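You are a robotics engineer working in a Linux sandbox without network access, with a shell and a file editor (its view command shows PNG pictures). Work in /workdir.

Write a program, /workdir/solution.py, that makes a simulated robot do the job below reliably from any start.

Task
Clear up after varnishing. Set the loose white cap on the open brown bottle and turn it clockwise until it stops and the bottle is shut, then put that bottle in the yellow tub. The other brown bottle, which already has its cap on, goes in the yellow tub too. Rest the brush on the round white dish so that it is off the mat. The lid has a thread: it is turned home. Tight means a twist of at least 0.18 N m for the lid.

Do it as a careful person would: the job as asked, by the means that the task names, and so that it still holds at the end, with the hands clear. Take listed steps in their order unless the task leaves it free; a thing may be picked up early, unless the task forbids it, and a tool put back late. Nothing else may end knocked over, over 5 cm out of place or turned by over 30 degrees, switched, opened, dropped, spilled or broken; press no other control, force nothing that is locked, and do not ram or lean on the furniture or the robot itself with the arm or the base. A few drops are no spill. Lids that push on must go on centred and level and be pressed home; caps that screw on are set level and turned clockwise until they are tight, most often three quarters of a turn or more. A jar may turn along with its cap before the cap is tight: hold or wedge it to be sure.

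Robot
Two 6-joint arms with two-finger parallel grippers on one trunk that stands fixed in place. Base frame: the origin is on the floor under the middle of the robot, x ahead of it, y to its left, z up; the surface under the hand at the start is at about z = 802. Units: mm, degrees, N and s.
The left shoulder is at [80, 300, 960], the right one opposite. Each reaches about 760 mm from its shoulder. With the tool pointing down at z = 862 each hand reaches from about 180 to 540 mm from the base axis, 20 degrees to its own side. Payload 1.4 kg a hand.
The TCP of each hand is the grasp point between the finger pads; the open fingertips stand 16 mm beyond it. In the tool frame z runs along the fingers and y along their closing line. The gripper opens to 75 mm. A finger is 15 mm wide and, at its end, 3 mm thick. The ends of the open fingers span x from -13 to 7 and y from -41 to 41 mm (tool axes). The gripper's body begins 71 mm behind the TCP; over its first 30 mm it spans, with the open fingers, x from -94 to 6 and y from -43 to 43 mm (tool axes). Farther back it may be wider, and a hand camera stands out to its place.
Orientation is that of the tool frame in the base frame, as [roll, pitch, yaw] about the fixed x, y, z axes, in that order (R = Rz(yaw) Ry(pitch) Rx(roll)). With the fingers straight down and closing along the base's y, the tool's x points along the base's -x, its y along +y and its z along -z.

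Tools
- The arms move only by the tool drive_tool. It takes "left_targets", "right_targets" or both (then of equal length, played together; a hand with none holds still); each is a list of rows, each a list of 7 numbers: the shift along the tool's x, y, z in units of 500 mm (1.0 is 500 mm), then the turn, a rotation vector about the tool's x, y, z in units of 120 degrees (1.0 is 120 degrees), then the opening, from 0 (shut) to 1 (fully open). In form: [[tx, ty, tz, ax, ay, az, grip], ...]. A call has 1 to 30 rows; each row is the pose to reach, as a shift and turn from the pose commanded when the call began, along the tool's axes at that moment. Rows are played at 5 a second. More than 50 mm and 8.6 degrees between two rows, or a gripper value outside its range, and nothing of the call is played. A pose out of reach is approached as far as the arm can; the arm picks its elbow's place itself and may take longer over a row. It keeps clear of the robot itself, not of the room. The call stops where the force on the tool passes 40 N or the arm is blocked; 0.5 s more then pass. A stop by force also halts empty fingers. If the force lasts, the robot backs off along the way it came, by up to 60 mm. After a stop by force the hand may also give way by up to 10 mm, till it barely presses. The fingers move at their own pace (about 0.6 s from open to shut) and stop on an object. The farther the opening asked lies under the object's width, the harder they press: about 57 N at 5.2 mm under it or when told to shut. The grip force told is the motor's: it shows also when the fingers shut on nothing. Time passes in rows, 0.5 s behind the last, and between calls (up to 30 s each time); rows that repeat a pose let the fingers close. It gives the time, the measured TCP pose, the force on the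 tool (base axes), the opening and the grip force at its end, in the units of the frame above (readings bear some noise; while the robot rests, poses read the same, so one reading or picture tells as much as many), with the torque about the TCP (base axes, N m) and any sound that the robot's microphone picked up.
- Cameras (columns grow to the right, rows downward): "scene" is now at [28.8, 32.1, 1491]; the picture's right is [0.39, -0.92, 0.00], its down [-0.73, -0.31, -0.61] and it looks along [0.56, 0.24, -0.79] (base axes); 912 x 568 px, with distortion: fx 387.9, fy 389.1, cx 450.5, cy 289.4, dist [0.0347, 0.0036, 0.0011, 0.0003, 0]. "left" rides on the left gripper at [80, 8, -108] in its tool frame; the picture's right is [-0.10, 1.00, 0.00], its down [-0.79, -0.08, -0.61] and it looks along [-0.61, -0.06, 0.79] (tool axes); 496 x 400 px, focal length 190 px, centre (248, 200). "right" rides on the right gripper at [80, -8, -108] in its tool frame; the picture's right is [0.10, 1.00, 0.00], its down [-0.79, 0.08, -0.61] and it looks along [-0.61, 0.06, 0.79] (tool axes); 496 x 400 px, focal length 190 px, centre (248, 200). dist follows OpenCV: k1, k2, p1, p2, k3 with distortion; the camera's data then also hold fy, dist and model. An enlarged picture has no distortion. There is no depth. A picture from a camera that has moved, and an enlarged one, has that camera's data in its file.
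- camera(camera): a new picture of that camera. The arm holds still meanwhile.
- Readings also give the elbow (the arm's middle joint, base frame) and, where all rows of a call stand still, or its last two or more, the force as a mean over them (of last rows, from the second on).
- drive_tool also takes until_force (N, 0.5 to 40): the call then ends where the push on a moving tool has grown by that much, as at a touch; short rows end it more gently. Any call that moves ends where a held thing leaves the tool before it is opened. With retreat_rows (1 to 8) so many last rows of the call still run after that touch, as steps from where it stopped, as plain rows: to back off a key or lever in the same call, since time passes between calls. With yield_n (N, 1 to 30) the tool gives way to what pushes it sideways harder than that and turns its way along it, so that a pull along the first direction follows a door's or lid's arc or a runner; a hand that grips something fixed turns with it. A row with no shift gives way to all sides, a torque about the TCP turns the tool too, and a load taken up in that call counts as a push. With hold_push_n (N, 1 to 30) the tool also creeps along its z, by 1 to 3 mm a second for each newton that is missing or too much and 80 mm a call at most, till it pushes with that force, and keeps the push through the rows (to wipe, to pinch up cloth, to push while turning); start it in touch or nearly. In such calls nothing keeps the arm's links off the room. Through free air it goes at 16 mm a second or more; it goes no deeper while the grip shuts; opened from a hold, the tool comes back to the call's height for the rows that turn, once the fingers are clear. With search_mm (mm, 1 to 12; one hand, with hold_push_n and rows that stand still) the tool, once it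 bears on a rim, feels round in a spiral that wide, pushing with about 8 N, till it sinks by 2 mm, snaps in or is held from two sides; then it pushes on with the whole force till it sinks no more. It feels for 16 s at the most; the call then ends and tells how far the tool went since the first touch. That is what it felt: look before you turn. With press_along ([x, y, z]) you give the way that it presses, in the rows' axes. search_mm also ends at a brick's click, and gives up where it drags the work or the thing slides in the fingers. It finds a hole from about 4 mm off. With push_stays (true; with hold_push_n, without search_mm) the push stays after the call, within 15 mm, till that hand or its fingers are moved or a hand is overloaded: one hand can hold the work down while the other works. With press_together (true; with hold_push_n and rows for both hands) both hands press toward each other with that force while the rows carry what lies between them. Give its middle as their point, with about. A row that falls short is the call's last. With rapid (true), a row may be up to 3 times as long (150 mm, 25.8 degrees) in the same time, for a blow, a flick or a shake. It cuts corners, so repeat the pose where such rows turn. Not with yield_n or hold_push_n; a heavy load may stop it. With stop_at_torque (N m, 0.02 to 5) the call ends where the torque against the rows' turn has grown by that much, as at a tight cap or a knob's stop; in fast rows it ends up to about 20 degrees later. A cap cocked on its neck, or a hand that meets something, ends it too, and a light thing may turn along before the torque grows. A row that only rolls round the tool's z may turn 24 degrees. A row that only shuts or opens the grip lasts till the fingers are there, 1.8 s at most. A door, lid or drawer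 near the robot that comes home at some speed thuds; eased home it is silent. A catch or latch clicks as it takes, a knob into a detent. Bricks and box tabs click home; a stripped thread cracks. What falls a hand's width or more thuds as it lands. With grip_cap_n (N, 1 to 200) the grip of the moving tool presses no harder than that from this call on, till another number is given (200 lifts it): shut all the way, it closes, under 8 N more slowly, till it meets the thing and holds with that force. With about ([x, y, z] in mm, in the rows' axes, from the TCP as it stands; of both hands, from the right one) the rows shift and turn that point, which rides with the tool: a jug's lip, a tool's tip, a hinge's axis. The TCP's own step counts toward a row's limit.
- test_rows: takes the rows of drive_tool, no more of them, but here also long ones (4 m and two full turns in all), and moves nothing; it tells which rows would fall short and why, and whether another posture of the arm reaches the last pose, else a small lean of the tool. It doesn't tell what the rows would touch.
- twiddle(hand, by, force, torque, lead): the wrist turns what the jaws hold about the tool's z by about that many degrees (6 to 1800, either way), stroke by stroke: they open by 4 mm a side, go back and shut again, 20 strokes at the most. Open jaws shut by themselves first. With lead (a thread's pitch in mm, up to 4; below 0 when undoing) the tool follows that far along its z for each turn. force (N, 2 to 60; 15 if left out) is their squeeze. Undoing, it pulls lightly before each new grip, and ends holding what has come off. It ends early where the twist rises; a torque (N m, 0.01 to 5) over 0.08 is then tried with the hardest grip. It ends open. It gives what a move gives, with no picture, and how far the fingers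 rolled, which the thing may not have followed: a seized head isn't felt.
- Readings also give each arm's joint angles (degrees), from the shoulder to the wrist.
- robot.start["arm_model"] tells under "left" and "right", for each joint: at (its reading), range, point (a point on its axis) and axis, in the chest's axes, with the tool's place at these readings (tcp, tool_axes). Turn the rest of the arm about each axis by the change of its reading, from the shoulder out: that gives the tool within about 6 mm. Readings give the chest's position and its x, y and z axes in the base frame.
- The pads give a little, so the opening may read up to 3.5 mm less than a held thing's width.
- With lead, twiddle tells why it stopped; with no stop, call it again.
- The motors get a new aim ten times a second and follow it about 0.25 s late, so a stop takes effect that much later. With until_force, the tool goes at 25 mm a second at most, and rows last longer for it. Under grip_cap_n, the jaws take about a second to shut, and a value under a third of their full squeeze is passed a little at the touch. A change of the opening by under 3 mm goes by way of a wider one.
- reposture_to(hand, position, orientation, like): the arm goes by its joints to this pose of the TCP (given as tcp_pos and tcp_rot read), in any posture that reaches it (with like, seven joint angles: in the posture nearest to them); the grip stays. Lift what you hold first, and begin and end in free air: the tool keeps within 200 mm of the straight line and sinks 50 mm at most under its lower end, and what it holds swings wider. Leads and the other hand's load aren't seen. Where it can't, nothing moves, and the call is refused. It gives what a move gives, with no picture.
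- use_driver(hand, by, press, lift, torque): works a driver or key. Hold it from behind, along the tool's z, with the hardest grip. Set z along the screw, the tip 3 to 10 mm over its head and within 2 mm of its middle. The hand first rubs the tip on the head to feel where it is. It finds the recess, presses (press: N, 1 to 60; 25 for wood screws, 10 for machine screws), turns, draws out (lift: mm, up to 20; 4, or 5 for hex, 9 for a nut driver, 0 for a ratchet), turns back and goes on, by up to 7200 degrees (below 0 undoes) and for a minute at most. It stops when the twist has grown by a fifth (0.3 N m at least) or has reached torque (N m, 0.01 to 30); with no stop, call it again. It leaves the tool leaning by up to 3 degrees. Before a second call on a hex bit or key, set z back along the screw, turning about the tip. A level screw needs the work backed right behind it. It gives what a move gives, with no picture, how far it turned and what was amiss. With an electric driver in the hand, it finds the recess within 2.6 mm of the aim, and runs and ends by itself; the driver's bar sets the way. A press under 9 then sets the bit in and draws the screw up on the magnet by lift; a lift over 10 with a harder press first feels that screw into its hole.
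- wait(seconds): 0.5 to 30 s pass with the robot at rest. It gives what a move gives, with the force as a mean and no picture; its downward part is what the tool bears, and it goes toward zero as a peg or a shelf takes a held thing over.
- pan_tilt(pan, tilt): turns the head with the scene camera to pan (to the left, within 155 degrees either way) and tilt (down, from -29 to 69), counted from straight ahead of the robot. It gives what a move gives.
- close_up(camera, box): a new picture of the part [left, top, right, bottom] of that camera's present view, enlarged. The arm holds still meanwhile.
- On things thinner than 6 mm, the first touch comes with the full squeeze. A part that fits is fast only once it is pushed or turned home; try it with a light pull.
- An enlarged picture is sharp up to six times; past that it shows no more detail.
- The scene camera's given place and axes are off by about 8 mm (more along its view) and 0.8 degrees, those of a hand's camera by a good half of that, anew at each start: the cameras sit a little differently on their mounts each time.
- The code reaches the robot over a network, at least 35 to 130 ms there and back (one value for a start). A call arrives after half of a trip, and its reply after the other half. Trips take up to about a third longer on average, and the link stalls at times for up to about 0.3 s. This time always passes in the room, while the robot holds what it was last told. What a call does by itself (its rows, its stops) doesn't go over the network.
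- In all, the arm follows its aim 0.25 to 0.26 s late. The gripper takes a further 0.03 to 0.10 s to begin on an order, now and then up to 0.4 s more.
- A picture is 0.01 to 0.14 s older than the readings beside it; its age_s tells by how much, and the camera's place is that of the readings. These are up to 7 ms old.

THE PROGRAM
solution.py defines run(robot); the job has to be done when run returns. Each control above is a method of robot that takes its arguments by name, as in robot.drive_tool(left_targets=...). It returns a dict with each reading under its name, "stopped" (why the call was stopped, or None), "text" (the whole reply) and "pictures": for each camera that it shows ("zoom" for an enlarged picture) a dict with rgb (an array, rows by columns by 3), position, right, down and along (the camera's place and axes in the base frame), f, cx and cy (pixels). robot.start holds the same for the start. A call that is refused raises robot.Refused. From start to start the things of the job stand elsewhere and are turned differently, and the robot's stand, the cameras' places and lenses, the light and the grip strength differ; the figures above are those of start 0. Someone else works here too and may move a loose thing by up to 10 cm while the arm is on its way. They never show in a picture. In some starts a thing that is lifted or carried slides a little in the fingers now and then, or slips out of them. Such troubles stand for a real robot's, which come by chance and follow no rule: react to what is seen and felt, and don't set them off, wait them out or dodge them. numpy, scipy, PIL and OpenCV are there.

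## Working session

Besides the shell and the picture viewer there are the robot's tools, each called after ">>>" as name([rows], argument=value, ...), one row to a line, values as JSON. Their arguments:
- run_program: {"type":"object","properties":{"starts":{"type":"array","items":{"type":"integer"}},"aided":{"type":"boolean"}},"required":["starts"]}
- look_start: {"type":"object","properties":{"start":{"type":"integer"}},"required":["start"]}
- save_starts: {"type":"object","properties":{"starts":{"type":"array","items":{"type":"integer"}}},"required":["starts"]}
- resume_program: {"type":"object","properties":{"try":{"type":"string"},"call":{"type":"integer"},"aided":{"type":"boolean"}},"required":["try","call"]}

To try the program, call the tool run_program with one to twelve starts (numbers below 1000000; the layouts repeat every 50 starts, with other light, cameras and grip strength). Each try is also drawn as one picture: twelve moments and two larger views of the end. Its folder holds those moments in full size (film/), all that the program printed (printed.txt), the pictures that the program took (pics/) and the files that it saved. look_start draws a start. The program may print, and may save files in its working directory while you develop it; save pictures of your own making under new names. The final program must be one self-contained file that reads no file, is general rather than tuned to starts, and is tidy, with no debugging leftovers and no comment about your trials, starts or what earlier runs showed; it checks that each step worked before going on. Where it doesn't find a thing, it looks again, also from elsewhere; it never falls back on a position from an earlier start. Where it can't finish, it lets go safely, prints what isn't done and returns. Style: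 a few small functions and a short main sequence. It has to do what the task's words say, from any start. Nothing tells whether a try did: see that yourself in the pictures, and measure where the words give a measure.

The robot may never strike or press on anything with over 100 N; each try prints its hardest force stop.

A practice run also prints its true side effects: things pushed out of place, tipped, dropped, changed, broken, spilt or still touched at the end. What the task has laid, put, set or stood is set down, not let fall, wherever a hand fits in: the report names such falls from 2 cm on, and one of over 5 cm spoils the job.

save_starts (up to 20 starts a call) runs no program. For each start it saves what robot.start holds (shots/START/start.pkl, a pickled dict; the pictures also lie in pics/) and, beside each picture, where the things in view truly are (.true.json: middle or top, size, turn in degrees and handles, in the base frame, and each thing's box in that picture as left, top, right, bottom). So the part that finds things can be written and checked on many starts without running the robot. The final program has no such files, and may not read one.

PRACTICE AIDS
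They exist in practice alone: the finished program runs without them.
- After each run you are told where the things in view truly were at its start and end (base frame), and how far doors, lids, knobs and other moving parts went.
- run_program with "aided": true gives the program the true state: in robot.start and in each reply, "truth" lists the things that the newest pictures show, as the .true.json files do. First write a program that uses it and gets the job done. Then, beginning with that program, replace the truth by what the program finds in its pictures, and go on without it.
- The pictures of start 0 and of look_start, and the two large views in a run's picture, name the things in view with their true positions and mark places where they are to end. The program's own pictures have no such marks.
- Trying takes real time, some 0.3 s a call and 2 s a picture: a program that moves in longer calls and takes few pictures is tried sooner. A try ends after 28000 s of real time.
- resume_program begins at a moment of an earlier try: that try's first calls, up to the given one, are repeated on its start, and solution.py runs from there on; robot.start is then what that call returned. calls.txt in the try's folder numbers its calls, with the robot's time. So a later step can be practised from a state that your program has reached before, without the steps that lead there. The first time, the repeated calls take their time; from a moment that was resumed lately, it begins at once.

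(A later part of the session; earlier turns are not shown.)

```bash
cd /workdir; mkdir -p v; cat > summ2.py <<'E'
import pickle, json, sys, os, numpy as np, cv2
rows=[]
for i in sorted(int(d) for d in os.listdir('shots')):
    s=pickle.load(open(f'shots/{i}/start.pkl','rb'))
    T={}
    for c in ['scene','left','right']:
        for th in json.load(open(f'shots/{i}/pics/000_{c}.true.json'))['things']:
            n=th['name']
            if n=='varnish bottle': n='open' if th['size'][2]>70 else 'shut'
            if n=='lid': n='cap' if th['centre'][2]<830 else 'lid2'
            T[n]=th
    f=lambda n:(f"{n}({T[n]['centre'][0]:.0f},{T[n]['centre'][1]:.0f},y{T[n]['yaw']:.0f})" if n in T else n+'?')
    print(i,*[f(n) for n in ['open','shut','cap','yellow parts tub','glue brush','glue dish']],'L',s['left_tcp_pos'],'R',s['right_tcp_pos'], [ (k[:6],T[k]['centre'][:2]) for k in T if k not in ['open','shut','cap','yellow parts tub','glue brush','glue dish','lid2']])
ims=[cv2.cvtColor(pickle.load(open(f'shots/{i}/start.pkl','rb'))['pictures']['scene']['rgb'],cv2.COLOR_RGB2BGR) for i in range(1,5)]
cv2.imwrite('v/m.png',np.vstack([np.hstack(ims[:2]),np.hstack(ims[2:])]))
E
python3 summ2.py | sed 's/yellow parts //;s/glue //g'
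```

```text
0 open(390,131,y77) shut(410,244,y-90) cap(530,4,y-90) tub(634,196,y53) brush(384,379,y50) dish(592,465,y127) L [396.8, 299.4, 884.7] R [396.1, -302.5, 884.1] [('taped ', [602.0, 662.0])]
1 open(527,-55,y125) shut(550,30,y-90) cap(670,-210,y-90) tub(789,136,y-114) brush(476,218,y56) dish(681,307,y152) L [396.6, 299.6, 884.8] R [396.4, -302.9, 884.7] [('long s', [620.0, -486.0]), ('taped ', [652.0, 612.0])]
2 open(457,-110,y-72) shut(460,86,y-90) cap(580,-154,y-90) tub(728,36,y86) brush(437,229,y-69) dish(624,237,y-108) L [399.1, 299.5, 885.9] R [398.2, -299.7, 884.5] [('long s', [620.0, -486.0]), ('taped ', [652.0, 612.0])]
3 open(485,-122,y95) shut(491,-20,y-90) cap(611,-260,y-90) tub(703,24,y-68) brush(503,110,y120) dish(714,217,y-67) L [398.1, 301.2, 885.4] R [396.7, -302.6, 884.3] [('taped ', [752.0, 562.0])]
4 open(450,44,y18) shut(410,116,y-90) cap(530,-124,y-90) tub(588,73,y171) brush(342,218,y-97) dish(660,297,y70) L [398.0, 297.3, 884.9] R [396.8, -299.9, 884.1] [('long s', [570.0, -486.0]), ('taped ', [602.0, 612.0]), ('short ', [585.0, 688.0])]
5 open(326,-129,y-63) shut(352,30,y-90) cap(472,-210,y-90) tub(523,69,y-88) brush(376,226,y-137) dish(576,272,y-140) L [394.1, 298.5, 888.1] R [396.7, -302.7, 884.2] [('long s', [570.0, -486.0]), ('taped ', [602.0, 612.0]), ('short ', [585.0, 688.0])]
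6 open(537,-171,y17) shut(460,-49,y-90) cap(580,-289,y-90) tub(639,-25,y82) brush(491,121,y-30) dish(649,232,y131) L [398.3, 300.7, 885.7] R [398.2, -299.9, 884.2] [('long s', [620.0, -486.0]), ('taped ', [652.0, 612.0])]
7 open(448,-33,y72) shut(449,30,y-90) cap(569,-210,y-90) tub(657,57,y9) brush(355,203,y-111) dish(697,232,y-149) L [398.0, 300.5, 884.7] R [399.8, -301.1, 885.1] [('long s', [570.0, -486.0]), ('taped ', [602.0, 612.0]), ('short ', [585.0, 688.0])]
8 open(457,-69,y42) shut(410,114,y-90) cap(530,-126,y-90) tub(649,39,y148) brush(400,346,y-84) dish(636,366,y121) L [398.6, 300.6, 885.7] R [398.2, -300.8, 884.8] [('long s', [570.0, -536.0]), ('taped ', [602.0, 562.0]), ('short ', [585.0, 638.0])]
9 open(445,-148,y-42) shut(479,-20,y-90) cap(599,-260,y-90) tub(673,-70,y149) brush(419,175,y-21) dish(618,250,y22) L [397.8, 297.4, 885.4] R [398.1, -297.0, 884.8] [('long s', [570.0, -536.0]), ('taped ', [602.0, 562.0]), ('short ', [585.0, 638.0])]
10 open(442,-196,y-106) shut(410,25,y-90) cap(530,-215,y-90) tub(600,37,y74) brush(384,201,y-1) dish(638,200,y171) L [399.3, 303.5, 889.0] R [398.1, -300.9, 884.2] [('long s', [570.0, -536.0]), ('taped ', [602.0, 562.0]), ('short ', [585.0, 638.0])]
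11 open(449,-213,y173) shut(510,22,y-90) cap(630,-218,y-90) tub(714,-24,y-81) brush(470,239,y9) dish(621,292,y159) L [397.1, 302.4, 885.0] R [397.5, -299.6, 884.3] [('long s', [670.0, -386.0])]
12 open(520,-136,y-159) shut(460,-3,y-90) cap(580,-243,y-90) tub(630,62,y17) brush(382,96,y-83) dish(654,214,y131) L [397.9, 300.7, 885.6] R [398.8, -297.7, 884.5] [('long s', [620.0, -486.0]), ('taped ', [652.0, 612.0])]
13 open(445,-68,y-52) shut(515,80,y-90) cap(635,-160,y-90) tub(703,185,y-62) brush(419,153,y69) dish(626,441,y-122) L [395.4, 300.1, 886.0] R [396.9, -299.5, 884.1] [('taped ', [602.0, 662.0])]
14 open(471,-218,y118) shut(460,0,y-90) cap(580,-240,y-90) tub(725,-19,y-91) brush(389,169,y171) dish(573,347,y164) L [399.0, 300.9, 886.9] R [317.4, -542.6, 891.7] [('long s', [620.0, -336.0])]
15 open(452,-131,y38) shut(517,30,y-90) cap(637,-210,y-90) tub(754,-10,y-68) brush(448,222,y2) dish(610,262,y-133) L [396.8, 302.5, 884.8] R [396.5, -301.2, 884.4] [('long s', [520.0, -486.0]), ('taped ', [552.0, 612.0])]
16 open(426,-7,y-126) shut(410,213,y-90) cap(530,-27,y-90) tub(588,95,y-86) brush(414,466,y53) dish(559,375,y-138) L [399.2, 297.6, 885.2] R [396.0, -302.8, 884.5] [('long s', [570.0, -486.0]), ('taped ', [602.0, 612.0]), ('short ', [585.0, 688.0])]
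17 open(418,-245,y-111) shut(438,30,y-90) cap(558,-210,y-90) tub(707,-10,y178) brush(449,195,y-90) dish(649,214,y-105) L [398.4, 299.7, 886.4] R [398.5, -300.2, 885.3] [('long s', [670.0, -486.0]), ('taped ', [702.0, 612.0])]
18 open(411,24,y-1) shut(410,146,y-90) cap(530,-94,y-90) tub(613,61,y70) brush(401,258,y-6) dish(517,349,y-16) L [399.6, 299.5, 885.4] R [398.6, -302.2, 884.2] [('long s', [570.0, -486.0]), ('taped ', [602.0, 612.0]), ('short ', [585.0, 688.0])]
19 open(457,-78,y8) shut(467,80,y-90) cap(587,-160,y-90) tub(730,20,y125) brush(410,225,y-162) dish(678,275,y89) L [396.4, 300.3, 887.8] R [397.4, -300.6, 884.3] [('long s', [520.0, -436.0]), ('taped ', [552.0, 662.0])]
20 open(476,-404,y-83) shut(460,-127,y-90) cap(580,-367,y-90) tub(698,-150,y113) brush(446,26,y-61) dish(561,209,y-14) L [394.1, 300.3, 888.8] R [242.5, -596.1, 887.6] [('taped ', [652.0, 562.0]), ('long s', [620.0, -536.0]), ('short ', [635.0, 638.0])]
21 open(415,-252,y-71) shut(372,30,y-90) cap(492,-210,y-90) tub(608,13,y39) brush(374,195,y81) dish(585,291,y-74) L [397.1, 299.6, 885.6] R [307.5, -302.2, 884.7] [('taped ', [652.0, 612.0])]
22 open(405,-76,y68) shut(410,-11,y-90) cap(530,-251,y-90) tub(673,-86,y-123) brush(374,165,y-121) dish(568,227,y8) L [396.9, 299.5, 885.6] R [398.0, -302.3, 884.5] [('long s', [570.0, -486.0]), ('taped ', [602.0, 612.0]), ('short ', [585.0, 688.0])]
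23 open(347,-121,y-7) shut(417,-20,y-90) cap(537,-260,y-90) tub(644,-135,y110) brush(356,142,y94) dish(612,231,y-90) L [397.4, 300.3, 885.1] R [397.2, -299.4, 884.5] [('long s', [620.0, -536.0]), ('taped ', [652.0, 562.0]), ('short ', [635.0, 638.0])]
24 open(397,-290,y-151) shut(410,-140,y-90) cap? tub(637,-196,y-79) brush(349,68,y-121) dish(520,90,y-90) L [398.5, 300.4, 886.8] R [394.4, -300.9, 885.9] [('long s', [570.0, -486.0]), ('taped ', [602.0, 612.0]), ('short ', [585.0, 688.0])]
25 open(427,-125,y-57) shut(468,-20,y-90) cap(588,-260,y-90) tub(736,-61,y102) brush(508,100,y-90) dish(521,302,y-79) L [399.5, 300.2, 885.0] R [397.9, -299.9, 884.4] [('long s', [520.0, -536.0]), ('taped ', [552.0, 562.0])]
26 open(519,-297,y36) shut(460,-158,y-90) cap(580,-398,y-90) tub(683,-225,y-30) brush(492,-10,y94) dish(570,72,y-90) L [398.2, 297.4, 885.9] R [242.0, -605.6, 891.0] [('long s', [620.0, -486.0]), ('taped ', [652.0, 612.0])]
27 open(337,-92,y-131) shut(410,74,y-90) cap(530,-166,y-90) tub(597,-12,y132) brush(349,285,y111) dish(578,242,y171) L [397.3, 299.0, 885.2] R [396.4, -302.6, 884.2] [('long s', [570.0, -486.0]), ('taped ', [602.0, 612.0]), ('short ', [585.0, 688.0])]
28 open(421,-222,y3) shut(410,-58,y-90) cap(530,-298,y-90) tub(650,-90,y136) brush(467,114,y-137) dish(636,123,y-38) L [398.0, 301.2, 885.4] R [397.8, -297.0, 884.5] [('long s', [570.0, -536.0]), ('taped ', [602.0, 562.0])]
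29 open(453,2,y-36) shut(460,182,y-90) cap(580,-58,y-90) tub(662,110,y-26) brush(488,344,y-58) dish(641,365,y-49) L [396.5, 299.9, 885.3] R [397.8, -300.5, 884.6] [('long s', [620.0, -486.0]), ('taped ', [652.0, 612.0])]
30 open(408,-218,y68) shut(410,-77,y-90) cap(530,-317,y-90) tub(564,-94,y-147) brush(437,165,y47) dish(610,224,y8) L [396.7, 303.0, 884.8] R [396.7, -297.6, 884.3] [('long s', [570.0, -486.0]), ('taped ', [602.0, 612.0])]
31 open(507,-200,y34) shut(532,80,y-90) cap(652,-160,y-90) tub(654,40,y-39) brush(458,193,y58) dish(683,247,y-101) L [399.1, 299.6, 885.5] R [399.0, -298.3, 884.5] [('long s', [570.0, -436.0]), ('taped ', [602.0, 662.0])]
32 open(495,120,y26) shut(410,152,y-90) cap(530,-88,y-90) tub(619,137,y64) brush(496,274,y176) dish(566,394,y54) L [397.3, 300.2, 885.6] R [399.2, -297.4, 884.8] [('long s', [570.0, -436.0]), ('taped ', [602.0, 662.0])]
33 open(326,-81,y119) shut(407,30,y-90) cap(527,-210,y-90) tub(660,102,y116) brush(366,221,y-82) dish(470,321,y-13) L [397.5, 299.8, 884.6] R [399.6, -299.8, 884.6] [('long s', [520.0, -486.0]), ('taped ', [552.0, 612.0])]
34 open(279,-135,y83) shut(360,2,y-90) cap(480,-238,y-90) tub(610,-25,y-99) brush(430,148,y0) dish(610,241,y-174) L [305.2, 301.8, 884.9] R [397.7, -299.9, 884.5] [('taped ', [552.0, 462.0]), ('short ', [535.0, 538.0]), ('long s', [520.0, -636.0])]
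35 open(420,-146,y143) shut(283,30,y-90) cap(403,-210,y-90) tub(553,14,y-96) brush(278,149,y5) dish(521,255,y101) L [398.0, 300.4, 885.7] R [397.5, -300.7, 884.6] [('long s', [520.0, -486.0]), ('taped ', [552.0, 612.0])]
36 open(457,-222,y-161) shut(460,-111,y-90) cap(580,-351,y-90) tub(629,-236,y-67) brush(368,36,y-176) dish(570,119,y-90) L [397.8, 299.6, 885.9] R [398.0, -297.3, 884.8] [('long s', [620.0, -436.0]), ('taped ', [652.0, 662.0])]
37 open(346,-198,y44) shut(329,80,y-90) cap(449,-160,y-90) tub(564,43,y-143) brush(278,235,y-100) dish(526,258,y122) L [397.3, 300.7, 885.3] R [398.7, -299.7, 884.2] [('long s', [570.0, -436.0]), ('taped ', [602.0, 662.0])]
38 open(428,-234,y-167) shut(360,-17,y-90) cap(480,-257,y-90) tub(490,-78,y-12) brush(278,128,y-45) dish(469,249,y174) L [396.5, 303.1, 885.9] R [397.7, -297.1, 884.9] [('long s', [520.0, -436.0]), ('taped ', [552.0, 662.0])]
39 open(587,-280,y-90) shut(527,-120,y-90) cap(647,-360,y-90) tub(799,-123,y-24) brush(434,32,y158) dish(616,236,y-127) L [302.3, 298.0, 892.7] R [397.9, -299.7, 884.3] [('taped ', [552.0, 462.0]), ('short ', [535.0, 538.0]), ('long s', [520.0, -636.0])]
```

View /workdir/v/m.png

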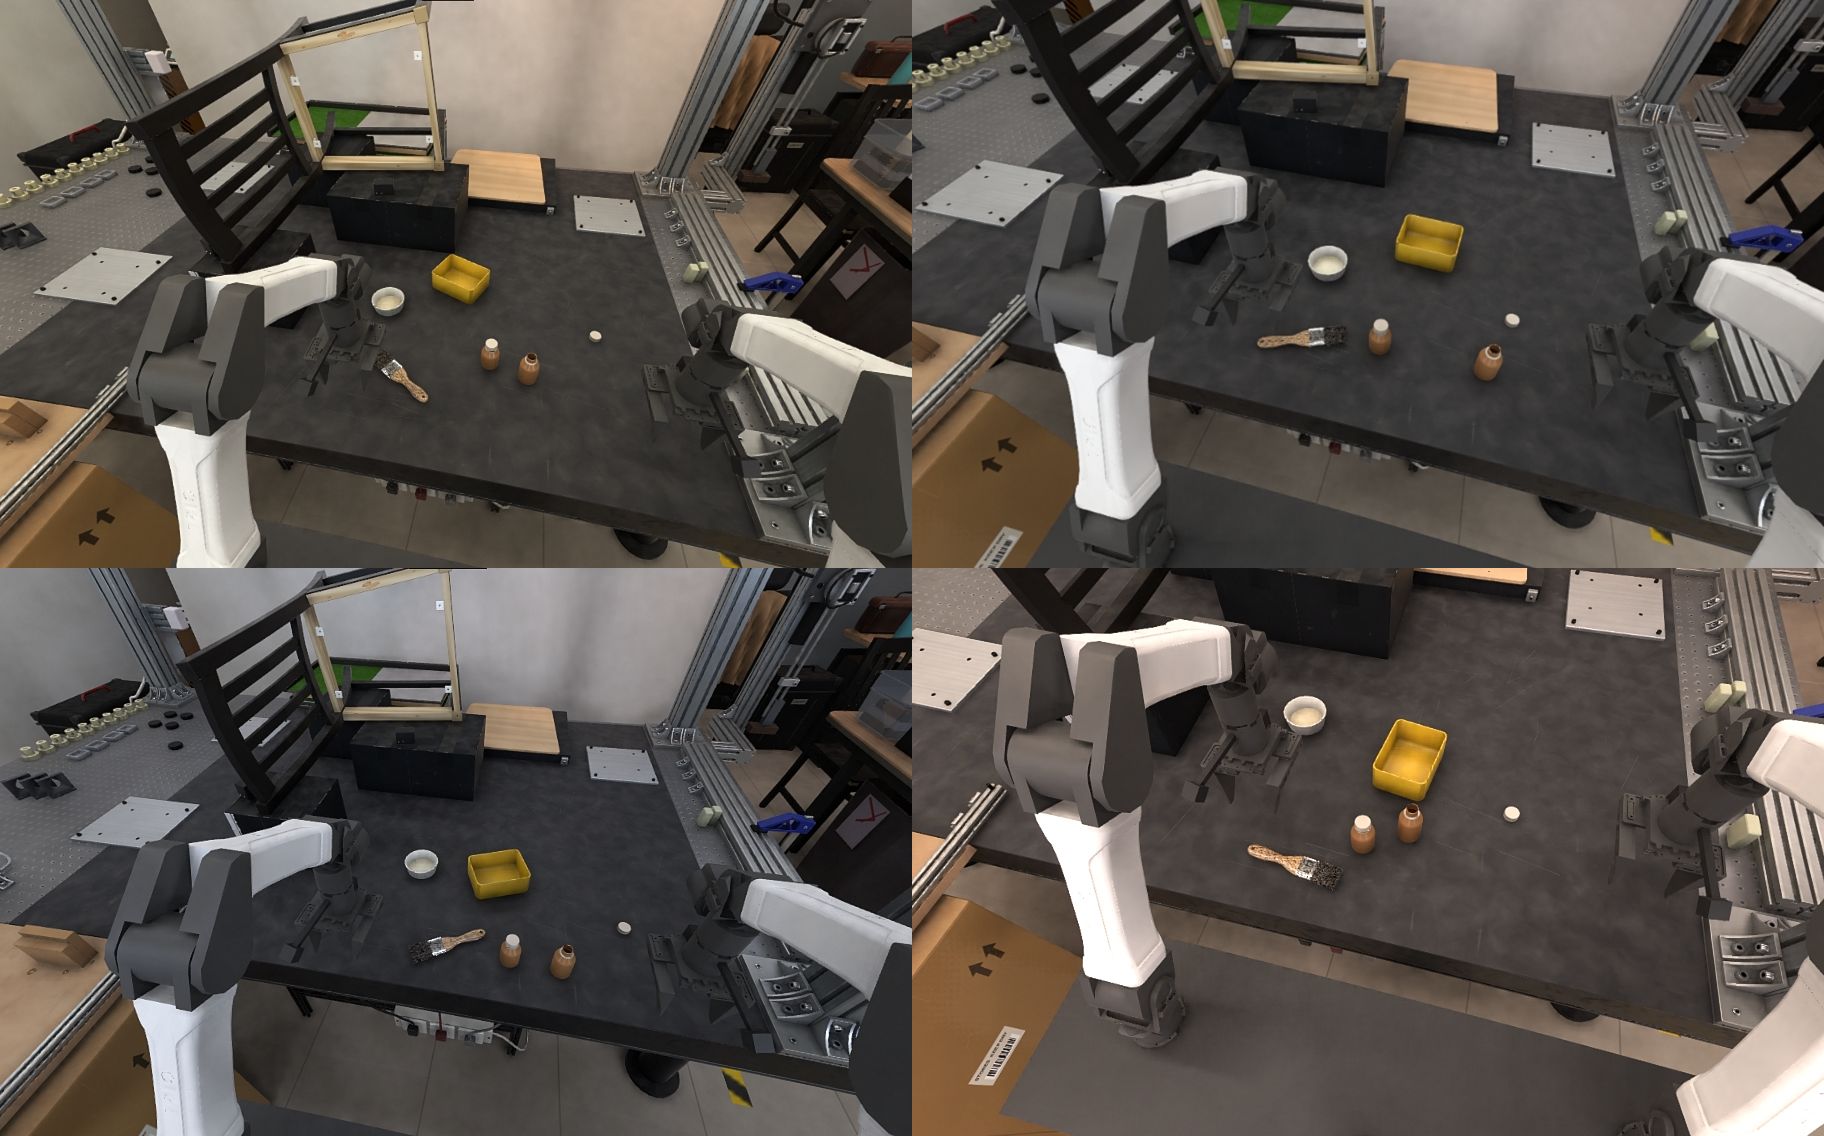

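```bash
cd /workdir; cat > solution.py <<'E'
import numpy as np, time, pickle, os, sys
def run(robot):
    print(os.getcwd(), sys.version, [m for m in dir(robot) if not m.startswith('_')])
    s = robot.start
    print([k for k in s])
    print(s.get('truth'))
    for th in s['truth'] if isinstance(s['truth'], list) else []:
        pass
    for box in ([400,290,500,370],[330,270,410,350],[440,210,540,295],[345,205,405,260],[530,300,580,338]):
        t=time.time()
        r = robot.close_up(camera='scene', box=box)
        print(time.time()-t, r['text'], {k:(v if k!='rgb' else v.shape) for k,v in r['pictures']['zoom'].items()}, list(r))
    r = robot.close_up(camera='left', box=[20,130,130,230])
    print(r['text'], {k:(v if k!='rgb' else v.shape) for k,v in r['pictures']['zoom'].items()})
    r = robot.close_up(camera='right', box=[150,130,350,300])
    r = robot.close_up(camera='right', box=[0,0,496,400])
    print(r['text'], {k:(v if k!='rgb' else v.shape) for k,v in r['pictures']['zoom'].items()})
    t=time.time()
    r = robot.drive_tool(right_targets=[[0,0,-0.05,0,0,0,0.3],[0,0,-0.1,0,0,0,0.3]])
    print(time.time()-t, r['text'], list(r), list(r['pictures']))
    r = robot.camera(camera='right')
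    print(r['text'], list(r))
    r = robot.test_rows(right_targets=[[0,0,-0.05,0,0,0,0.3],[-0.6,0,0,0,0,0,0.3]])
    print(r)
    r = robot.pan_tilt(pan=0, tilt=50)
    print(r['text'], list(r['pictures']))
    r = robot.wait(seconds=0.5)
    print(r['text'], list(r['pictures']))
E
```

```text
(no output)
```

>>> run_program(starts=[0], aided=true)

```text
start 0: the program ran to its end; ended at 5 s after 13 calls; force stops 0; side effects: none; picture: runs/003_start0/film.png
truly, at the start (base frame, mm): varnish bottle middle [390.0, 131.0, 839.0], turned 77.0 degrees; yellow parts tub middle [634.0, 196.0, 829.0], turned 53.0 degrees; varnish bottle middle [410.0, 244.0, 835.0], turned -90.0 degrees; glue brush middle [384.0, 379.0, 808.0], turned 50.0 degrees; glue dish middle [592.0, 465.0, 816.0], turned 127.0 degrees; lid middle [410.0, 244.0, 867.0], turned -90.0 degrees; lid middle [530.0, 4.0, 807.0], turned -90.0 degrees; taped riser block middle [602.0, 662.0, 881.0], turned -90.0 degrees
truly, at the end (base frame, mm): varnish bottle middle [390.0, 131.0, 839.0], turned 77.0 degrees; yellow parts tub middle [634.0, 196.0, 829.0], turned 53.0 degrees; varnish bottle middle [410.0, 244.0, 835.0], turned -90.0 degrees; glue brush middle [384.0, 379.0, 808.0], turned 50.0 degrees; glue dish middle [592.0, 465.0, 816.0], turned 127.0 degrees; lid middle [410.0, 244.0, 867.0], turned -90.0 degrees; long spacer block middle [570.0, -436.0, 825.0], turned -90.0 degrees; lid middle [530.0, 4.0, 807.0], turned -90.0 degrees; taped riser block middle [602.0, 662.0, 881.0], turned -90.0 degrees
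ize': [40.0, 40.0, 68.0], 'yaw': -90.0, 'tilt': 0, 'foot_top_z': [801.0, 869.0]}, {'name': 'glue brush', 'centre': [384.0, 379.0, 808.0], 'size': [165.0, 38.0, 12.0], 'yaw': 50.0, 'tilt': 0, 'foot_top_z': [801.0, 814.0], 'handles': [[353.0, 342.0, 807.0]]}, {'name': 'glue dish', 'centre': [592.0, 465.0, 816.0], 'size': [84.0, 82.0, 29.0], 'yaw': 127.0, 'tilt': 0, 'foot_top_z': [801.0, 830.0]}, {'name': 'lid', 'centre': [410.0, 244.0, 867.0], 'size': [26.0, 26.0, 11.0], 'yaw': -90.0, 'tilt': 0, 'foot_top_z': [862.0, 873.0]}, {'name': 'long spacer block', 'centre': [570.0, -436.0, 825.0], 'size': [20.0, 40.0, 50.0], 'yaw': -90.0, 'tilt': 0, 'foot_top_z': [800.0, 850.0]}, {'name': 'lid', 'centre': [530.0, 4.0, 807.0], 'size': [26.0, 26.0, 11.0], 'yaw': -90.0, 'tilt': 0, 'foot_top_z': [801.0, 812.0]}, {'name': 'taped riser block', 'centre': [602.0, 662.0, 881.0], 'size': [200.0, 185.0, 160.0], 'yaw': -90.0, 'tilt': 0, 'foot_top_z': [801.0, 961.0]}], 'pictures': {}}
clock: 4.0
left_tcp_pos: [396.8, 299.2, 884.7]
left_tcp_rot: [179.6, 0.0, 179.3]
left_wrist_force: [0.1, 0.3, 0.5]
left_wrist_torque: [0.01, 0.0, 0.02]
left_finger_gap: 75.3
left_gripper_force: 0.1
left_joint angles: [0.4, 26.7, 0.0, 93.4, 59.9, 90.4, -0.3]
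left_elbow: [198.5, 298.0, 1197.7]
right_tcp_pos: [395.4, -302.9, 928.6]
right_tcp_rot: [-179.6, -1.0, -179.9]
right_wrist_force: [0.1, -0.6, -3.2]
right_wrist_torque: [0.0, -0.06, 0.02]
right_finger_gap: 22.1
right_gripper_force: 0.0
right_joint angles: [-0.2, 25.4, 0.0, 85.3, 70.3, 90.4, -0.4]
right_elbow: [191.6, -300.0, 1196.8]
chest position: [0.1, 0.0, 960.0]
chest axes: [[1.0, 0.0, 0.0], [0.0, 1.0, 0.0], [0.0, 0.0, 1.0]]
head pan, tilt: [-0.1, 50.1] []
clock: 5.2
left_tcp_pos: [396.8, 299.2, 884.7]
left_tcp_rot: [179.6, 0.0, 179.3]
left_wrist_force: [-0.2, -0.7, -0.1]
left_mean force: [0.27, -0.04, -0.13]
left_wrist_torque: [0.0, 0.01, 0.02]
left_finger_gap: 75.3
left_gripper_force: 0.0
left_joint angles: [0.4, 26.7, 0.0, 93.4, 59.9, 90.4, -0.3]
left_elbow: [198.5, 298.0, 1197.7]
right_tcp_pos: [395.5, -302.9, 928.7]
right_tcp_rot: [-179.6, -1.0, -179.9]
right_wrist_force: [-0.1, 0.7, -1.9]
right_mean force: [-1.19, -0.04, -2.3]
right_wrist_torque: [0.0, -0.05, 0.01]
right_finger_gap: 22.1
right_gripper_force: 0.0
right_joint angles: [-0.2, 25.4, 0.0, 85.3, 70.3, 90.4, -0.4]
right_elbow: [191.6, -300.0, 1196.8]
chest position: [0.1, 0.0, 960.0]
chest axes: [[1.0, 0.0, 0.0], [0.0, 1.0, 0.0], [0.0, 0.0, 1.0]]
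head pan, tilt: [-0.1, 50.1] []
```

```bash
cd /workdir; ls -R runs/003_start0; cat runs/003_start0/calls.txt; cut -c1-700 runs/003_start0/printed.txt | grep -v '^left_\|^right_\|^chest\|^head' | head -60
```

```text
runs/003_start0:
calls.txt
film
film.png
pics
printed.txt
solution.py

runs/003_start0/film:
00_0s.png
01_0s.png
02_0s.png
03_5s.png
04_5s.png
05_5s.png
06_5s.png
07_5s.png
08_5s.png
09_5s.png
10_5s.png
11_5s.png

runs/003_start0/pics:
000_left.json
000_left.png
000_right.json
000_right.png
000_scene.json
000_scene.png
001_zoom.json
001_zoom.png
002_zoom.json
002_zoom.png
003_zoom.json
003_zoom.png
004_zoom.json
004_zoom.png
005_zoom.json
005_zoom.png
006_zoom.json
006_zoom.png
007_zoom.json
007_zoom.png
008_zoom.json
008_zoom.png
010_right.json
010_right.png
1 0.1 s close_up
2 0.3 s close_up
3 0.5 s close_up
4 0.6 s close_up
5 0.8 s close_up
6 0.9 s close_up
7 1.1 s close_up
8 1.2 s close_up
9 2.3 s drive_tool
10 2.4 s camera
11 2.6 s test_rows
12 4.0 s pan_tilt
13 5.2 s wait
/workdir/runs/003_start0 3.13.15 (main, Aug  5 2026, 12:25:43) [GCC 15.3.0] ['Refused', 'start']
['stopped', 'text', 'clock', 'left_tcp_pos', 'left_tcp_rot', 'left_wrist_force', 'left_wrist_torque', 'left_finger_gap', 'left_gripper_force', 'left_joint angles', 'left_elbow', 'right_tcp_pos', 'right_tcp_rot', 'right_wrist_force', 'right_wrist_torque', 'right_finger_gap', 'right_gripper_force', 'right_joint angles', 'right_elbow', 'chest position', 'chest axes', 'head pan, tilt', 'truth', 'pictures', 'arm_model']
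[{'name': 'varnish bottle', 'centre': [390.0, 131.0, 839.0], 'size': [40.0, 40.0, 76.0], 'yaw': 77.0, 'tilt': 0, 'foot_top_z': [801.0, 877.0]}, {'name': 'yellow parts tub', 'centre': [634.0, 196.0, 829.0], 'size': [130.0, 100.0, 55.0], 'yaw': 53.0, 'tilt': 0, 'foot_top_z': [801.0, 856.0]}, {'name': 'varnish bottle', 'centre': [410.0, 244.0, 835.0], 'size': [40.0, 40.0, 68.0], 'yaw': -90.0, 'tilt': 0, 'foot_top_z': [801.0, 869.0]}, {'name': 'glue brush', 'centre': [384.0, 379.0, 808.0], 'size': [165.0, 38.0, 12.0], 'yaw': 50.0, 'tilt': 0, 'foot_top_z': [801.0, 814.0], 'handles': [[353.0, 342.0, 807.0]]}, {'name': 'glue dish', 'centre': [592.0, 465.0, 816.0], 'size': [84.0, 82.0, 29.0], 'yaw':
2.1732606887817383 7.18 times; it has an f, cx and cy of its own {'position': array([  28.8,   32.1, 1491. ]), 'right': array([ 0.3948, -0.9188,  0.    ]), 'down': array([-0.7255, -0.3117, -0.6135]), 'along': array([ 0.5637,  0.2422, -0.7897]), 'f': 2785.5, 'cx': 459.6, 'cy': -4.1, 'age_s': 0.013, 'rgb': (572, 912, 3)} ['stopped', 'text', '7.18 times; it has an f, cx and cy of its own', 'truth', 'pictures']
1.9112653732299805 7.17 times; it has an f, cx and cy of its own {'position': array([  28.8,   32.1, 1491. ]), 'right': array([ 0.3948, -0.9188,  0.    ]), 'down': array([-0.7255, -0.3117, -0.6135]), 'along': array([ 0.5637,  0.2422, -0.7897]), 'f': 2782.7, 'cx': 1031.8, 'cy': 138.6, 'age_s': 0.04, 'rgb': (572, 912, 3)} ['stopped', 'text', '7.17 times; it has an f, cx and cy of its own', 'truth', 'pictures']
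1.7019455432891846 6.75 times; it has an f, cx and cy of its own {'position': array([  28.8,   32.1, 1491. ]), 'right': array([ 0.3948, -0.9188,  0.    ]), 'down': array([-0.7255, -0.3117, -0.6135]), 'along': array([ 0.5637,  0.2422, -0.7897]), 'f': 2617.9, 'cx': 190.0, 'cy': 533.9, 'age_s': 0.043, 'rgb': (572, 912, 3)} ['stopped', 'text', '6.75 times; it has an f, cx and cy of its own', 'truth', 'pictures']
1.9252018928527832 10.44 times; it has an f, cx and cy of its own {'position': array([  28.8,   32.1, 1491. ]), 'right': array([ 0.3948, -0.9188,  0.    ]), 'down': array([-0.7255, -0.3117, -0.6135]), 'along': array([ 0.5637,  0.2422, -0.7897]), 'f': 4048.7, 'cx': 1242.3, 'cy': 877.2, 'age_s': 0.046, 'rgb': (572, 912, 3)} ['stopped', 'text', '10.44 times; it has an f, cx and cy of its own', 'truth', 'pictures']
1.7153873443603516 15.12 times; it has an f, cx and cy of its own {'position': array([  28.8,   32.1, 1491. ]), 'right': array([ 0.3948, -0.9188,  0.    ]), 'down': array([-0.7255, -0.3117, -0.6135]), 'along': array([ 0.5637,  0.2422, -0.7897]), 'f': 5864.2, 'cx': -1118.1, 'cy': -159.0, 'age_s': 0.029, 'rgb': (572, 912, 3)} ['stopped', 'text', '15.12 times; it has an f, cx and cy of its own', 'truth', 'pictures']
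4.00 times; it has an f, cx and cy of its own {'position': array([317.4, 306.3, 991.9]), 'right': array([0.109 , 0.994 , 0.0083]), 'down': array([ 0.7845, -0.0911,  0.6133]), 'along': array([ 0.6104, -0.0603, -0.7898]), 'f': 758.4, 'cx': 940.0, 'cy': 280.0, 'age_s': 0.026, 'rgb': (400, 496, 3)}
1.00 times; it has an f, cx and cy of its own {'position': array([ 316.3, -310.1,  991.8]), 'right': array([-0.1   ,  0.995 , -0.0056]), 'down': array([0.7881, 0.0826, 0.61  ]), 'along': array([ 0.6075,  0.0565, -0.7923]), 'f': 189.6, 'cx': 248.0, 'cy': 200.0, 'age_s': 0.032, 'rgb': (400, 496, 3)}
1.708709955215454 clock: 2.3
right joints allow a turn about the tool's z of: [120.0, -120.0]
taken ['stopped', 'text', 'taken', 'truth', 'pictures']
{'stopped': None, 'text': 'right hand would fall short: row 2 (row 2: joint 4 at its end (1 is at the shoulder); short by 223.0 mm and 0.0 degrees; no clear posture reaches the last pose from here)', 'right hand would fall short': 'row 2 (row 2: joint 4 at its end (1 is at the shoulder); short by 223.0 mm and 0.0 degrees; no clear posture reaches the last pose from here)', 'truth': [{'name': 'varnish bottle', 'centre': [390.0, 131.0, 839.0], 'size': [40.0, 40.0, 76.0], 'yaw': 77.0, 'tilt': 0, 'foot_top_z': [801.0, 877.0]}, {'name': 'yellow parts tub', 'centre': [634.0, 196.0, 829.0], 'size': [130.0, 100.0, 55.0], 'yaw': 53.0, 'tilt': 0, 'foot_top_z': [801.0, 856.0]}, {'name': 'varnish bottle
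clock: 4.0
clock: 5.2
```

```bash
cd /workdir; cat > mont.py <<'E'
import sys, cv2, numpy as np
def mont(ims, cols, h=None, labels=None):
    h=h or ims[0].shape[0]
    ims=[cv2.resize(i,(int(round(i.shape[1]*h/i.shape[0])),h),interpolation=cv2.INTER_AREA if h<i.shape[0] else cv2.INTER_CUBIC) for i in ims]
    if labels:
        for i,l in zip(ims,labels): cv2.putText(i,str(l),(4,16),0,0.5,(0,255,255),1)
    rows=[np.hstack(ims[i:i+cols]) for i in range(0,len(ims),cols)]
    w=max(r.shape[1] for r in rows)
    return np.vstack([np.pad(r,((0,0),(0,w-r.shape[1]),(0,0))) for r in rows])
if __name__=='__main__':
    out,cols,h=sys.argv[1],int(sys.argv[2]),int(sys.argv[3])
    fs=sys.argv[4:]
    cv2.imwrite(out,mont([cv2.imread(f) for f in fs],cols,h,[f.split('/')[-1][:-4] for f in fs]))
E
python3 mont.py v/m.png 2 500 runs/003_start0/pics/00[1-7]_zoom.png runs/003_start0/pics/010_right.png
```

```text
(no output)
```

View /workdir/v/m.png

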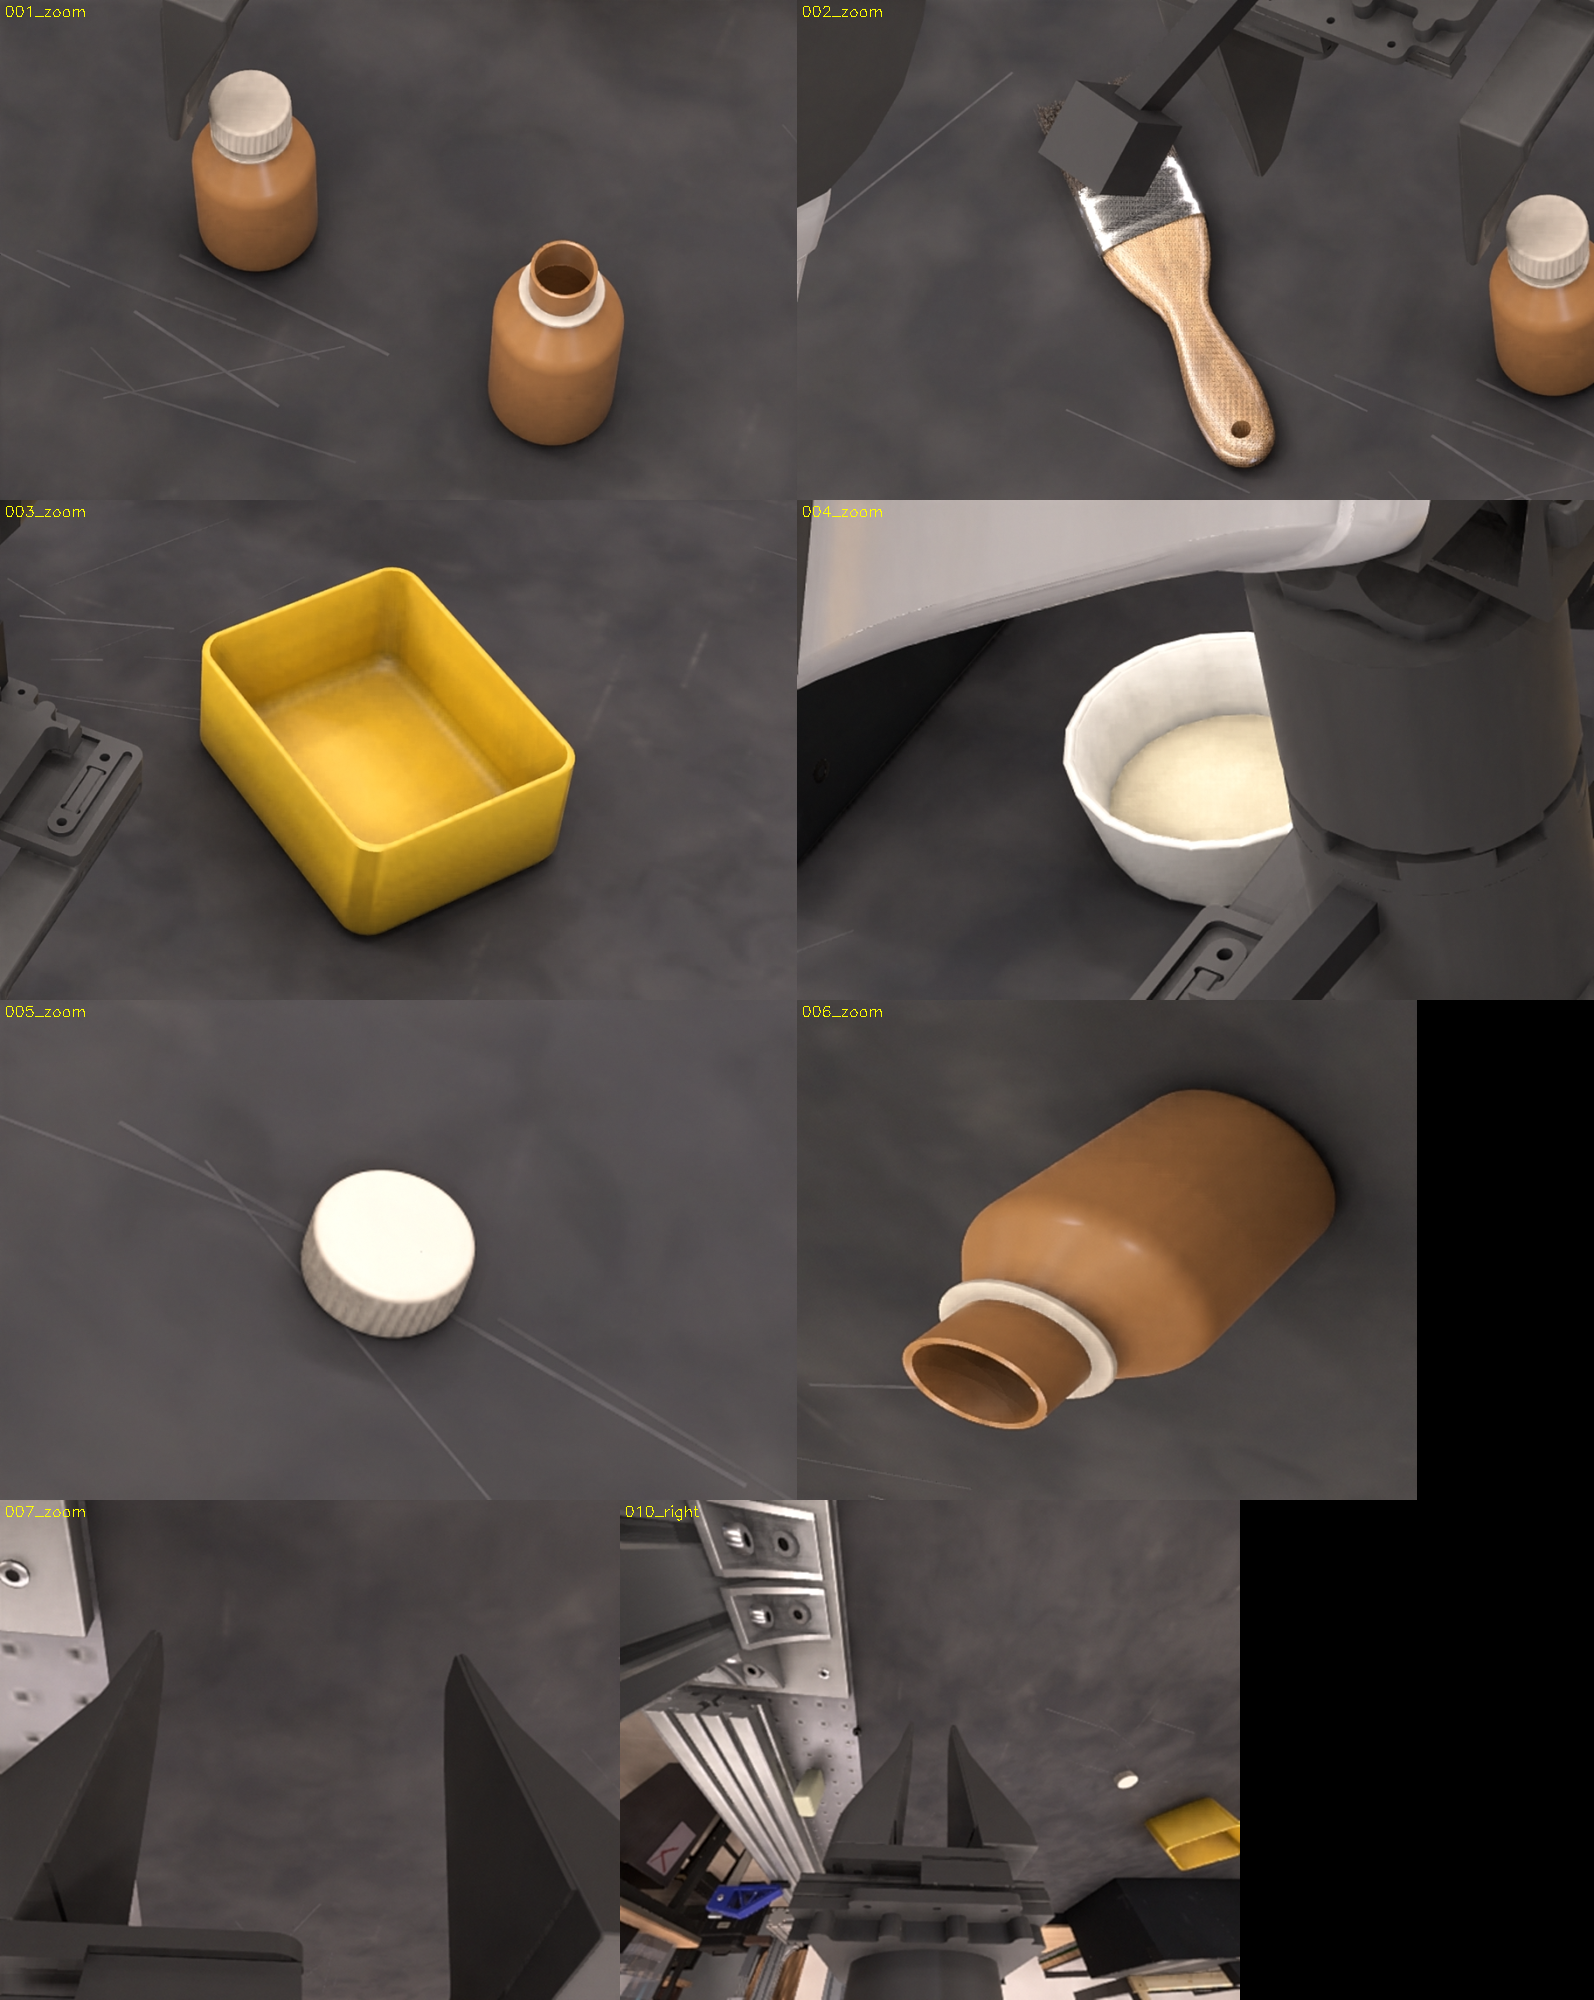

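```bash
cd /workdir; cat > lib0.py <<'E'
import numpy as np, cv2, pickle, json
from scipy.spatial.transform import Rotation as Rot
from scipy.optimize import least_squares
def load(i): return pickle.load(open(f'/workdir/shots/{i}/start.pkl','rb'))
def truth(i,c):
    T={}
    for th in json.load(open(f'/workdir/shots/{i}/pics/000_{c}.true.json'))['things']:
        n=th['name']
        if n=='varnish bottle': n='open' if th['size'][2]>70 else 'shut'
        if n=='lid': n='cap' if th['centre'][2]<830 else 'lid2'
        n={'yellow parts tub':'tub','glue brush':'brush','glue dish':'dish'}.get(n,n)
        T[n]=th
    return T
def loadpic(path):
    p=json.load(open(path+'.json'))
    for k in ('position','right','down','along'): p[k]=np.array(p[k])
    p['rgb']=cv2.cvtColor(cv2.imread(path+'.png'),cv2.COLOR_BGR2RGB)
    return p
def proj(p,X):
    X=np.atleast_2d(X)-p['position']
    x=X@p['right']/(X@p['along']); y=X@p['down']/(X@p['along'])
    if 'dist' in p:
        k1,k2,p1,p2,k3=p['dist']; r2=x*x+y*y; g=1+k1*r2+k2*r2**2+k3*r2**3
        x,y=x*g+2*p1*x*y+p2*(r2+2*x*x), y*g+p1*(r2+2*y*y)+2*p2*x*y
    return np.c_[p['cx']+p['f']*x,p['cy']+p.get('fy',p['f'])*y]
def fk(m,q):
    R=np.eye(3); t=np.zeros(3)
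    for a,p,d in zip(m['axis'],m['point'],np.radians(np.array(q)-m['at'])):
        if not any(a): continue
        r=Rot.from_rotvec(np.array(a)/np.linalg.norm(a)*d).as_matrix(); p=np.array(p)
        t=t+R@(p-r@p); R=R@r
    return R@np.array(m['tcp'])+t+[0,0,960], R@np.array(m['tool_axes']).T
E
cat > t1.py <<'E'
from lib0 import *
for i in range(0,40,2):
    s=load(i)
    for c in ('scene','left','right'):
        T=truth(i,c); p=s['pictures'][c]
        out=[]
        for n in ('cap','lid2'):
            if n in T:
                b=T[n]['box']; u=proj(p,np.array(T[n]['centre']))[0]
                out.append((n,np.round(u,0).tolist(),np.round([(b[0]+b[2])/2-u[0],(b[1]+b[3])/2-u[1]],1).tolist()))
        print(i,c,p['rgb'].shape[:2],p['f'],out)
E
python3 t1.py
```

```text
0 scene (568, 912) 387.9 [('cap', [557.0, 320.0], [-2.7, -1.4]), ('lid2', [428.0, 310.0], [-1.9, -2.0])]
0 left (400, 496) 189.6 [('cap', [68.0, 252.0], [15.1, -0.6]), ('lid2', [185.0, 202.0], [-0.1, -3.5])]Traceback (most recent call last):
  File "/workdir/t1.py", line 9, in <module>
    b=T[n]['box']; u=proj(p,np.array(T[n]['centre']))[0]
      ~~~~^^^^^^^
KeyError: 'box'
```

```bash
cd /workdir; sed -i "s/if n in T:/if n in T and 'box' in T[n]:/" t1.py; python3 t1.py
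```

```text
0 scene (568, 912) 387.9 [('cap', [557.0, 320.0], [-2.7, -1.4]), ('lid2', [428.0, 310.0], [-1.9, -2.0])]
0 left (400, 496) 189.6 [('cap', [68.0, 252.0], [15.1, -0.6]), ('lid2', [185.0, 202.0], [-0.1, -3.5])]
0 right (400, 496) 189.6 [('cap', [436.0, 253.0], [-14.2, -11.2])]
2 scene (568, 912) 426.8 [('cap', [607.0, 331.0], [-7.0, -10.0]), ('lid2', [475.0, 337.0], [-5.7, -10.4])]
2 left (400, 496) 189.6 [('cap', [4.0, 271.0], [7.1, 11.9]), ('lid2', [52.0, 248.0], [9.3, 12.2])]
2 right (400, 496) 189.6 []
4 scene (568, 912) 459.6 [('cap', [603.0, 246.0], [-3.7, -0.1]), ('lid2', [453.0, 254.0], [-2.9, 2.0])]
4 left (400, 496) 189.6 [('cap', [-2.0, 253.0], [13.7, 7.0]), ('lid2', [48.0, 212.0], [9.4, 4.9])]
4 right (400, 496) 189.6 [('cap', [354.0, 247.0], [2.2, -8.1])]
6 scene (568, 912) 379.2 [('cap', [658.0, 392.0], [7.4, -1.6]), ('lid2', [541.0, 400.0], [8.4, -3.4])]
6 left (400, 496) 189.6 []
6 right (400, 496) 189.6 [('cap', [243.0, 258.0], [-5.4, -0.3]), ('lid2', [477.0, 255.0], [-19.2, 5.0])]
8 scene (568, 912) 380.3 [('cap', [601.0, 404.0], [12.0, 6.5]), ('lid2', [472.0, 403.0], [10.1, 7.6])]
8 left (400, 496) 189.6 [('cap', [-12.0, 257.0], [24.7, 18.2]), ('lid2', [37.0, 213.0], [12.5, 16.0])]
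8 right (400, 496) 189.6 [('cap', [355.0, 244.0], [-2.5, -6.7])]
10 scene (568, 912) 389.7 [('cap', [557.0, 227.0], [3.1, -8.8]), ('lid2', [442.0, 258.0], [2.2, -8.8])]
10 left (400, 496) 189.6 []
10 right (400, 496) 189.6 [('cap', [297.0, 240.0], [-3.4, 4.4])]
12 scene (568, 912) 347.0 [('cap', [584.0, 325.0], [-4.8, 5.9]), ('lid2', [483.0, 341.0], [-3.3, 5.2])]
12 left (400, 496) 189.6 []
12 right (400, 496) 189.6 [('cap', [270.0, 259.0], [-5.0, 5.7]), ('lid2', [513.0, 254.0], [-22.2, 18.5])]
14 scene (568, 912) 389.6 [('cap', [608.0, 248.0], [-2.8, -2.8]), ('lid2', [493.0, 263.0], [-1.6, -4.2])]
14 left (400, 496) 189.6 []
14 right (400, 496) 189.6 []
16 scene (568, 912) 345.5 [('cap', [643.0, 363.0], [-5.2, 7.9]), ('lid2', [520.0, 318.0], [-3.8, 6.7])]
16 left (400, 496) 189.6 [('cap', [53.0, 250.0], [8.7, 2.1]), ('lid2', [151.0, 203.0], [1.9, 0.2])]
16 right (400, 496) 189.6 [('cap', [417.0, 251.0], [-2.6, -6.3])]
18 scene (568, 912) 359.8 [('cap', [564.0, 305.0], [-1.4, 6.3]), ('lid2', [446.0, 308.0], [-1.1, 6.6])]
18 left (400, 496) 189.6 [('cap', [8.0, 254.0], [3.5, 8.2]), ('lid2', [72.0, 209.0], [1.5, 2.0])]
18 right (400, 496) 189.6 [('cap', [377.0, 246.0], [0.5, 7.2])]
20 scene (568, 912) 359.8 [('cap', [584.0, 237.0], [8.7, -1.1]), ('lid2', [495.0, 268.0], [7.6, -1.5])]
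20 left (400, 496) 189.6 []
20 right (400, 496) 189.6 []
22 scene (568, 912) 368.9 [('cap', [621.0, 336.0], [-8.8, 0.3]), ('lid2', [506.0, 348.0], [-5.9, -0.1])]
22 left (400, 496) 189.6 []
22 right (400, 496) 189.6 [('cap', [275.0, 239.0], [4.9, 4.5])]
24 scene (568, 912) 458.9 [('lid2', [535.0, 325.0], [4.4, -7.5])]
24 left (400, 496) 189.6 []
24 right (400, 496) 189.6 [('lid2', [427.0, 211.0], [2.2, -1.3])]
26 scene (568, 912) 337.1 [('cap', [599.0, 250.0], [-2.8, -0.7])]
26 left (400, 496) 189.6 []
26 right (400, 496) 189.6 []
28 scene (568, 912) 466.2 [('cap', [560.0, 306.0], [2.7, -4.6]), ('lid2', [441.0, 362.0], [9.6, -3.5])]
28 left (400, 496) 189.6 []
28 right (400, 496) 189.6 [('cap', [237.0, 237.0], [-0.1, -0.7]), ('lid2', [507.0, 217.0], [-25.5, -2.1])]
30 scene (568, 912) 446.6 [('cap', [572.0, 278.0], [5.3, 6.5]), ('lid2', [459.0, 329.0], [0.9, 5.7])]
30 left (400, 496) 189.6 []
30 right (400, 496) 189.6 [('cap', [224.0, 237.0], [4.9, -0.6]), ('lid2', [488.0, 218.0], [-3.8, -0.7])]
32 scene (568, 912) 358.7 [('cap', [564.0, 324.0], [4.2, 0.5]), ('lid2', [446.0, 326.0], [2.8, 0.0])]
32 left (400, 496) 189.6 [('cap', [14.0, 252.0], [13.4, -1.4]), ('lid2', [81.0, 208.0], [5.2, -2.9])]
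32 right (400, 496) 189.6 [('cap', [375.0, 244.0], [5.1, 6.1])]
34 scene (568, 912) 357.0 [('cap', [477.0, 284.0], [-5.6, -0.1]), ('lid2', [383.0, 345.0], [-6.5, -1.1])]
34 left (400, 496) 189.6 []
34 right (400, 496) 189.6 [('cap', [288.0, 215.0], [-0.1, 4.6])]
36 scene (568, 912) 337.2 [('lid2', [387.0, 335.0], [3.3, -4.0])]
36 left (400, 496) 189.6 []
36 right (400, 496) 189.6 [('cap', [203.0, 255.0], [-13.3, 0.1]), ('lid2', [419.0, 247.0], [-26.2, 14.3])]
38 scene (568, 912) 361.4 [('cap', [537.0, 294.0], [-5.8, -5.2]), ('lid2', [436.0, 338.0], [-6.0, -4.3])]
38 left (400, 496) 189.6 []
38 right (400, 496) 189.6 [('cap', [271.0, 213.0], [1.6, -3.8])]
```

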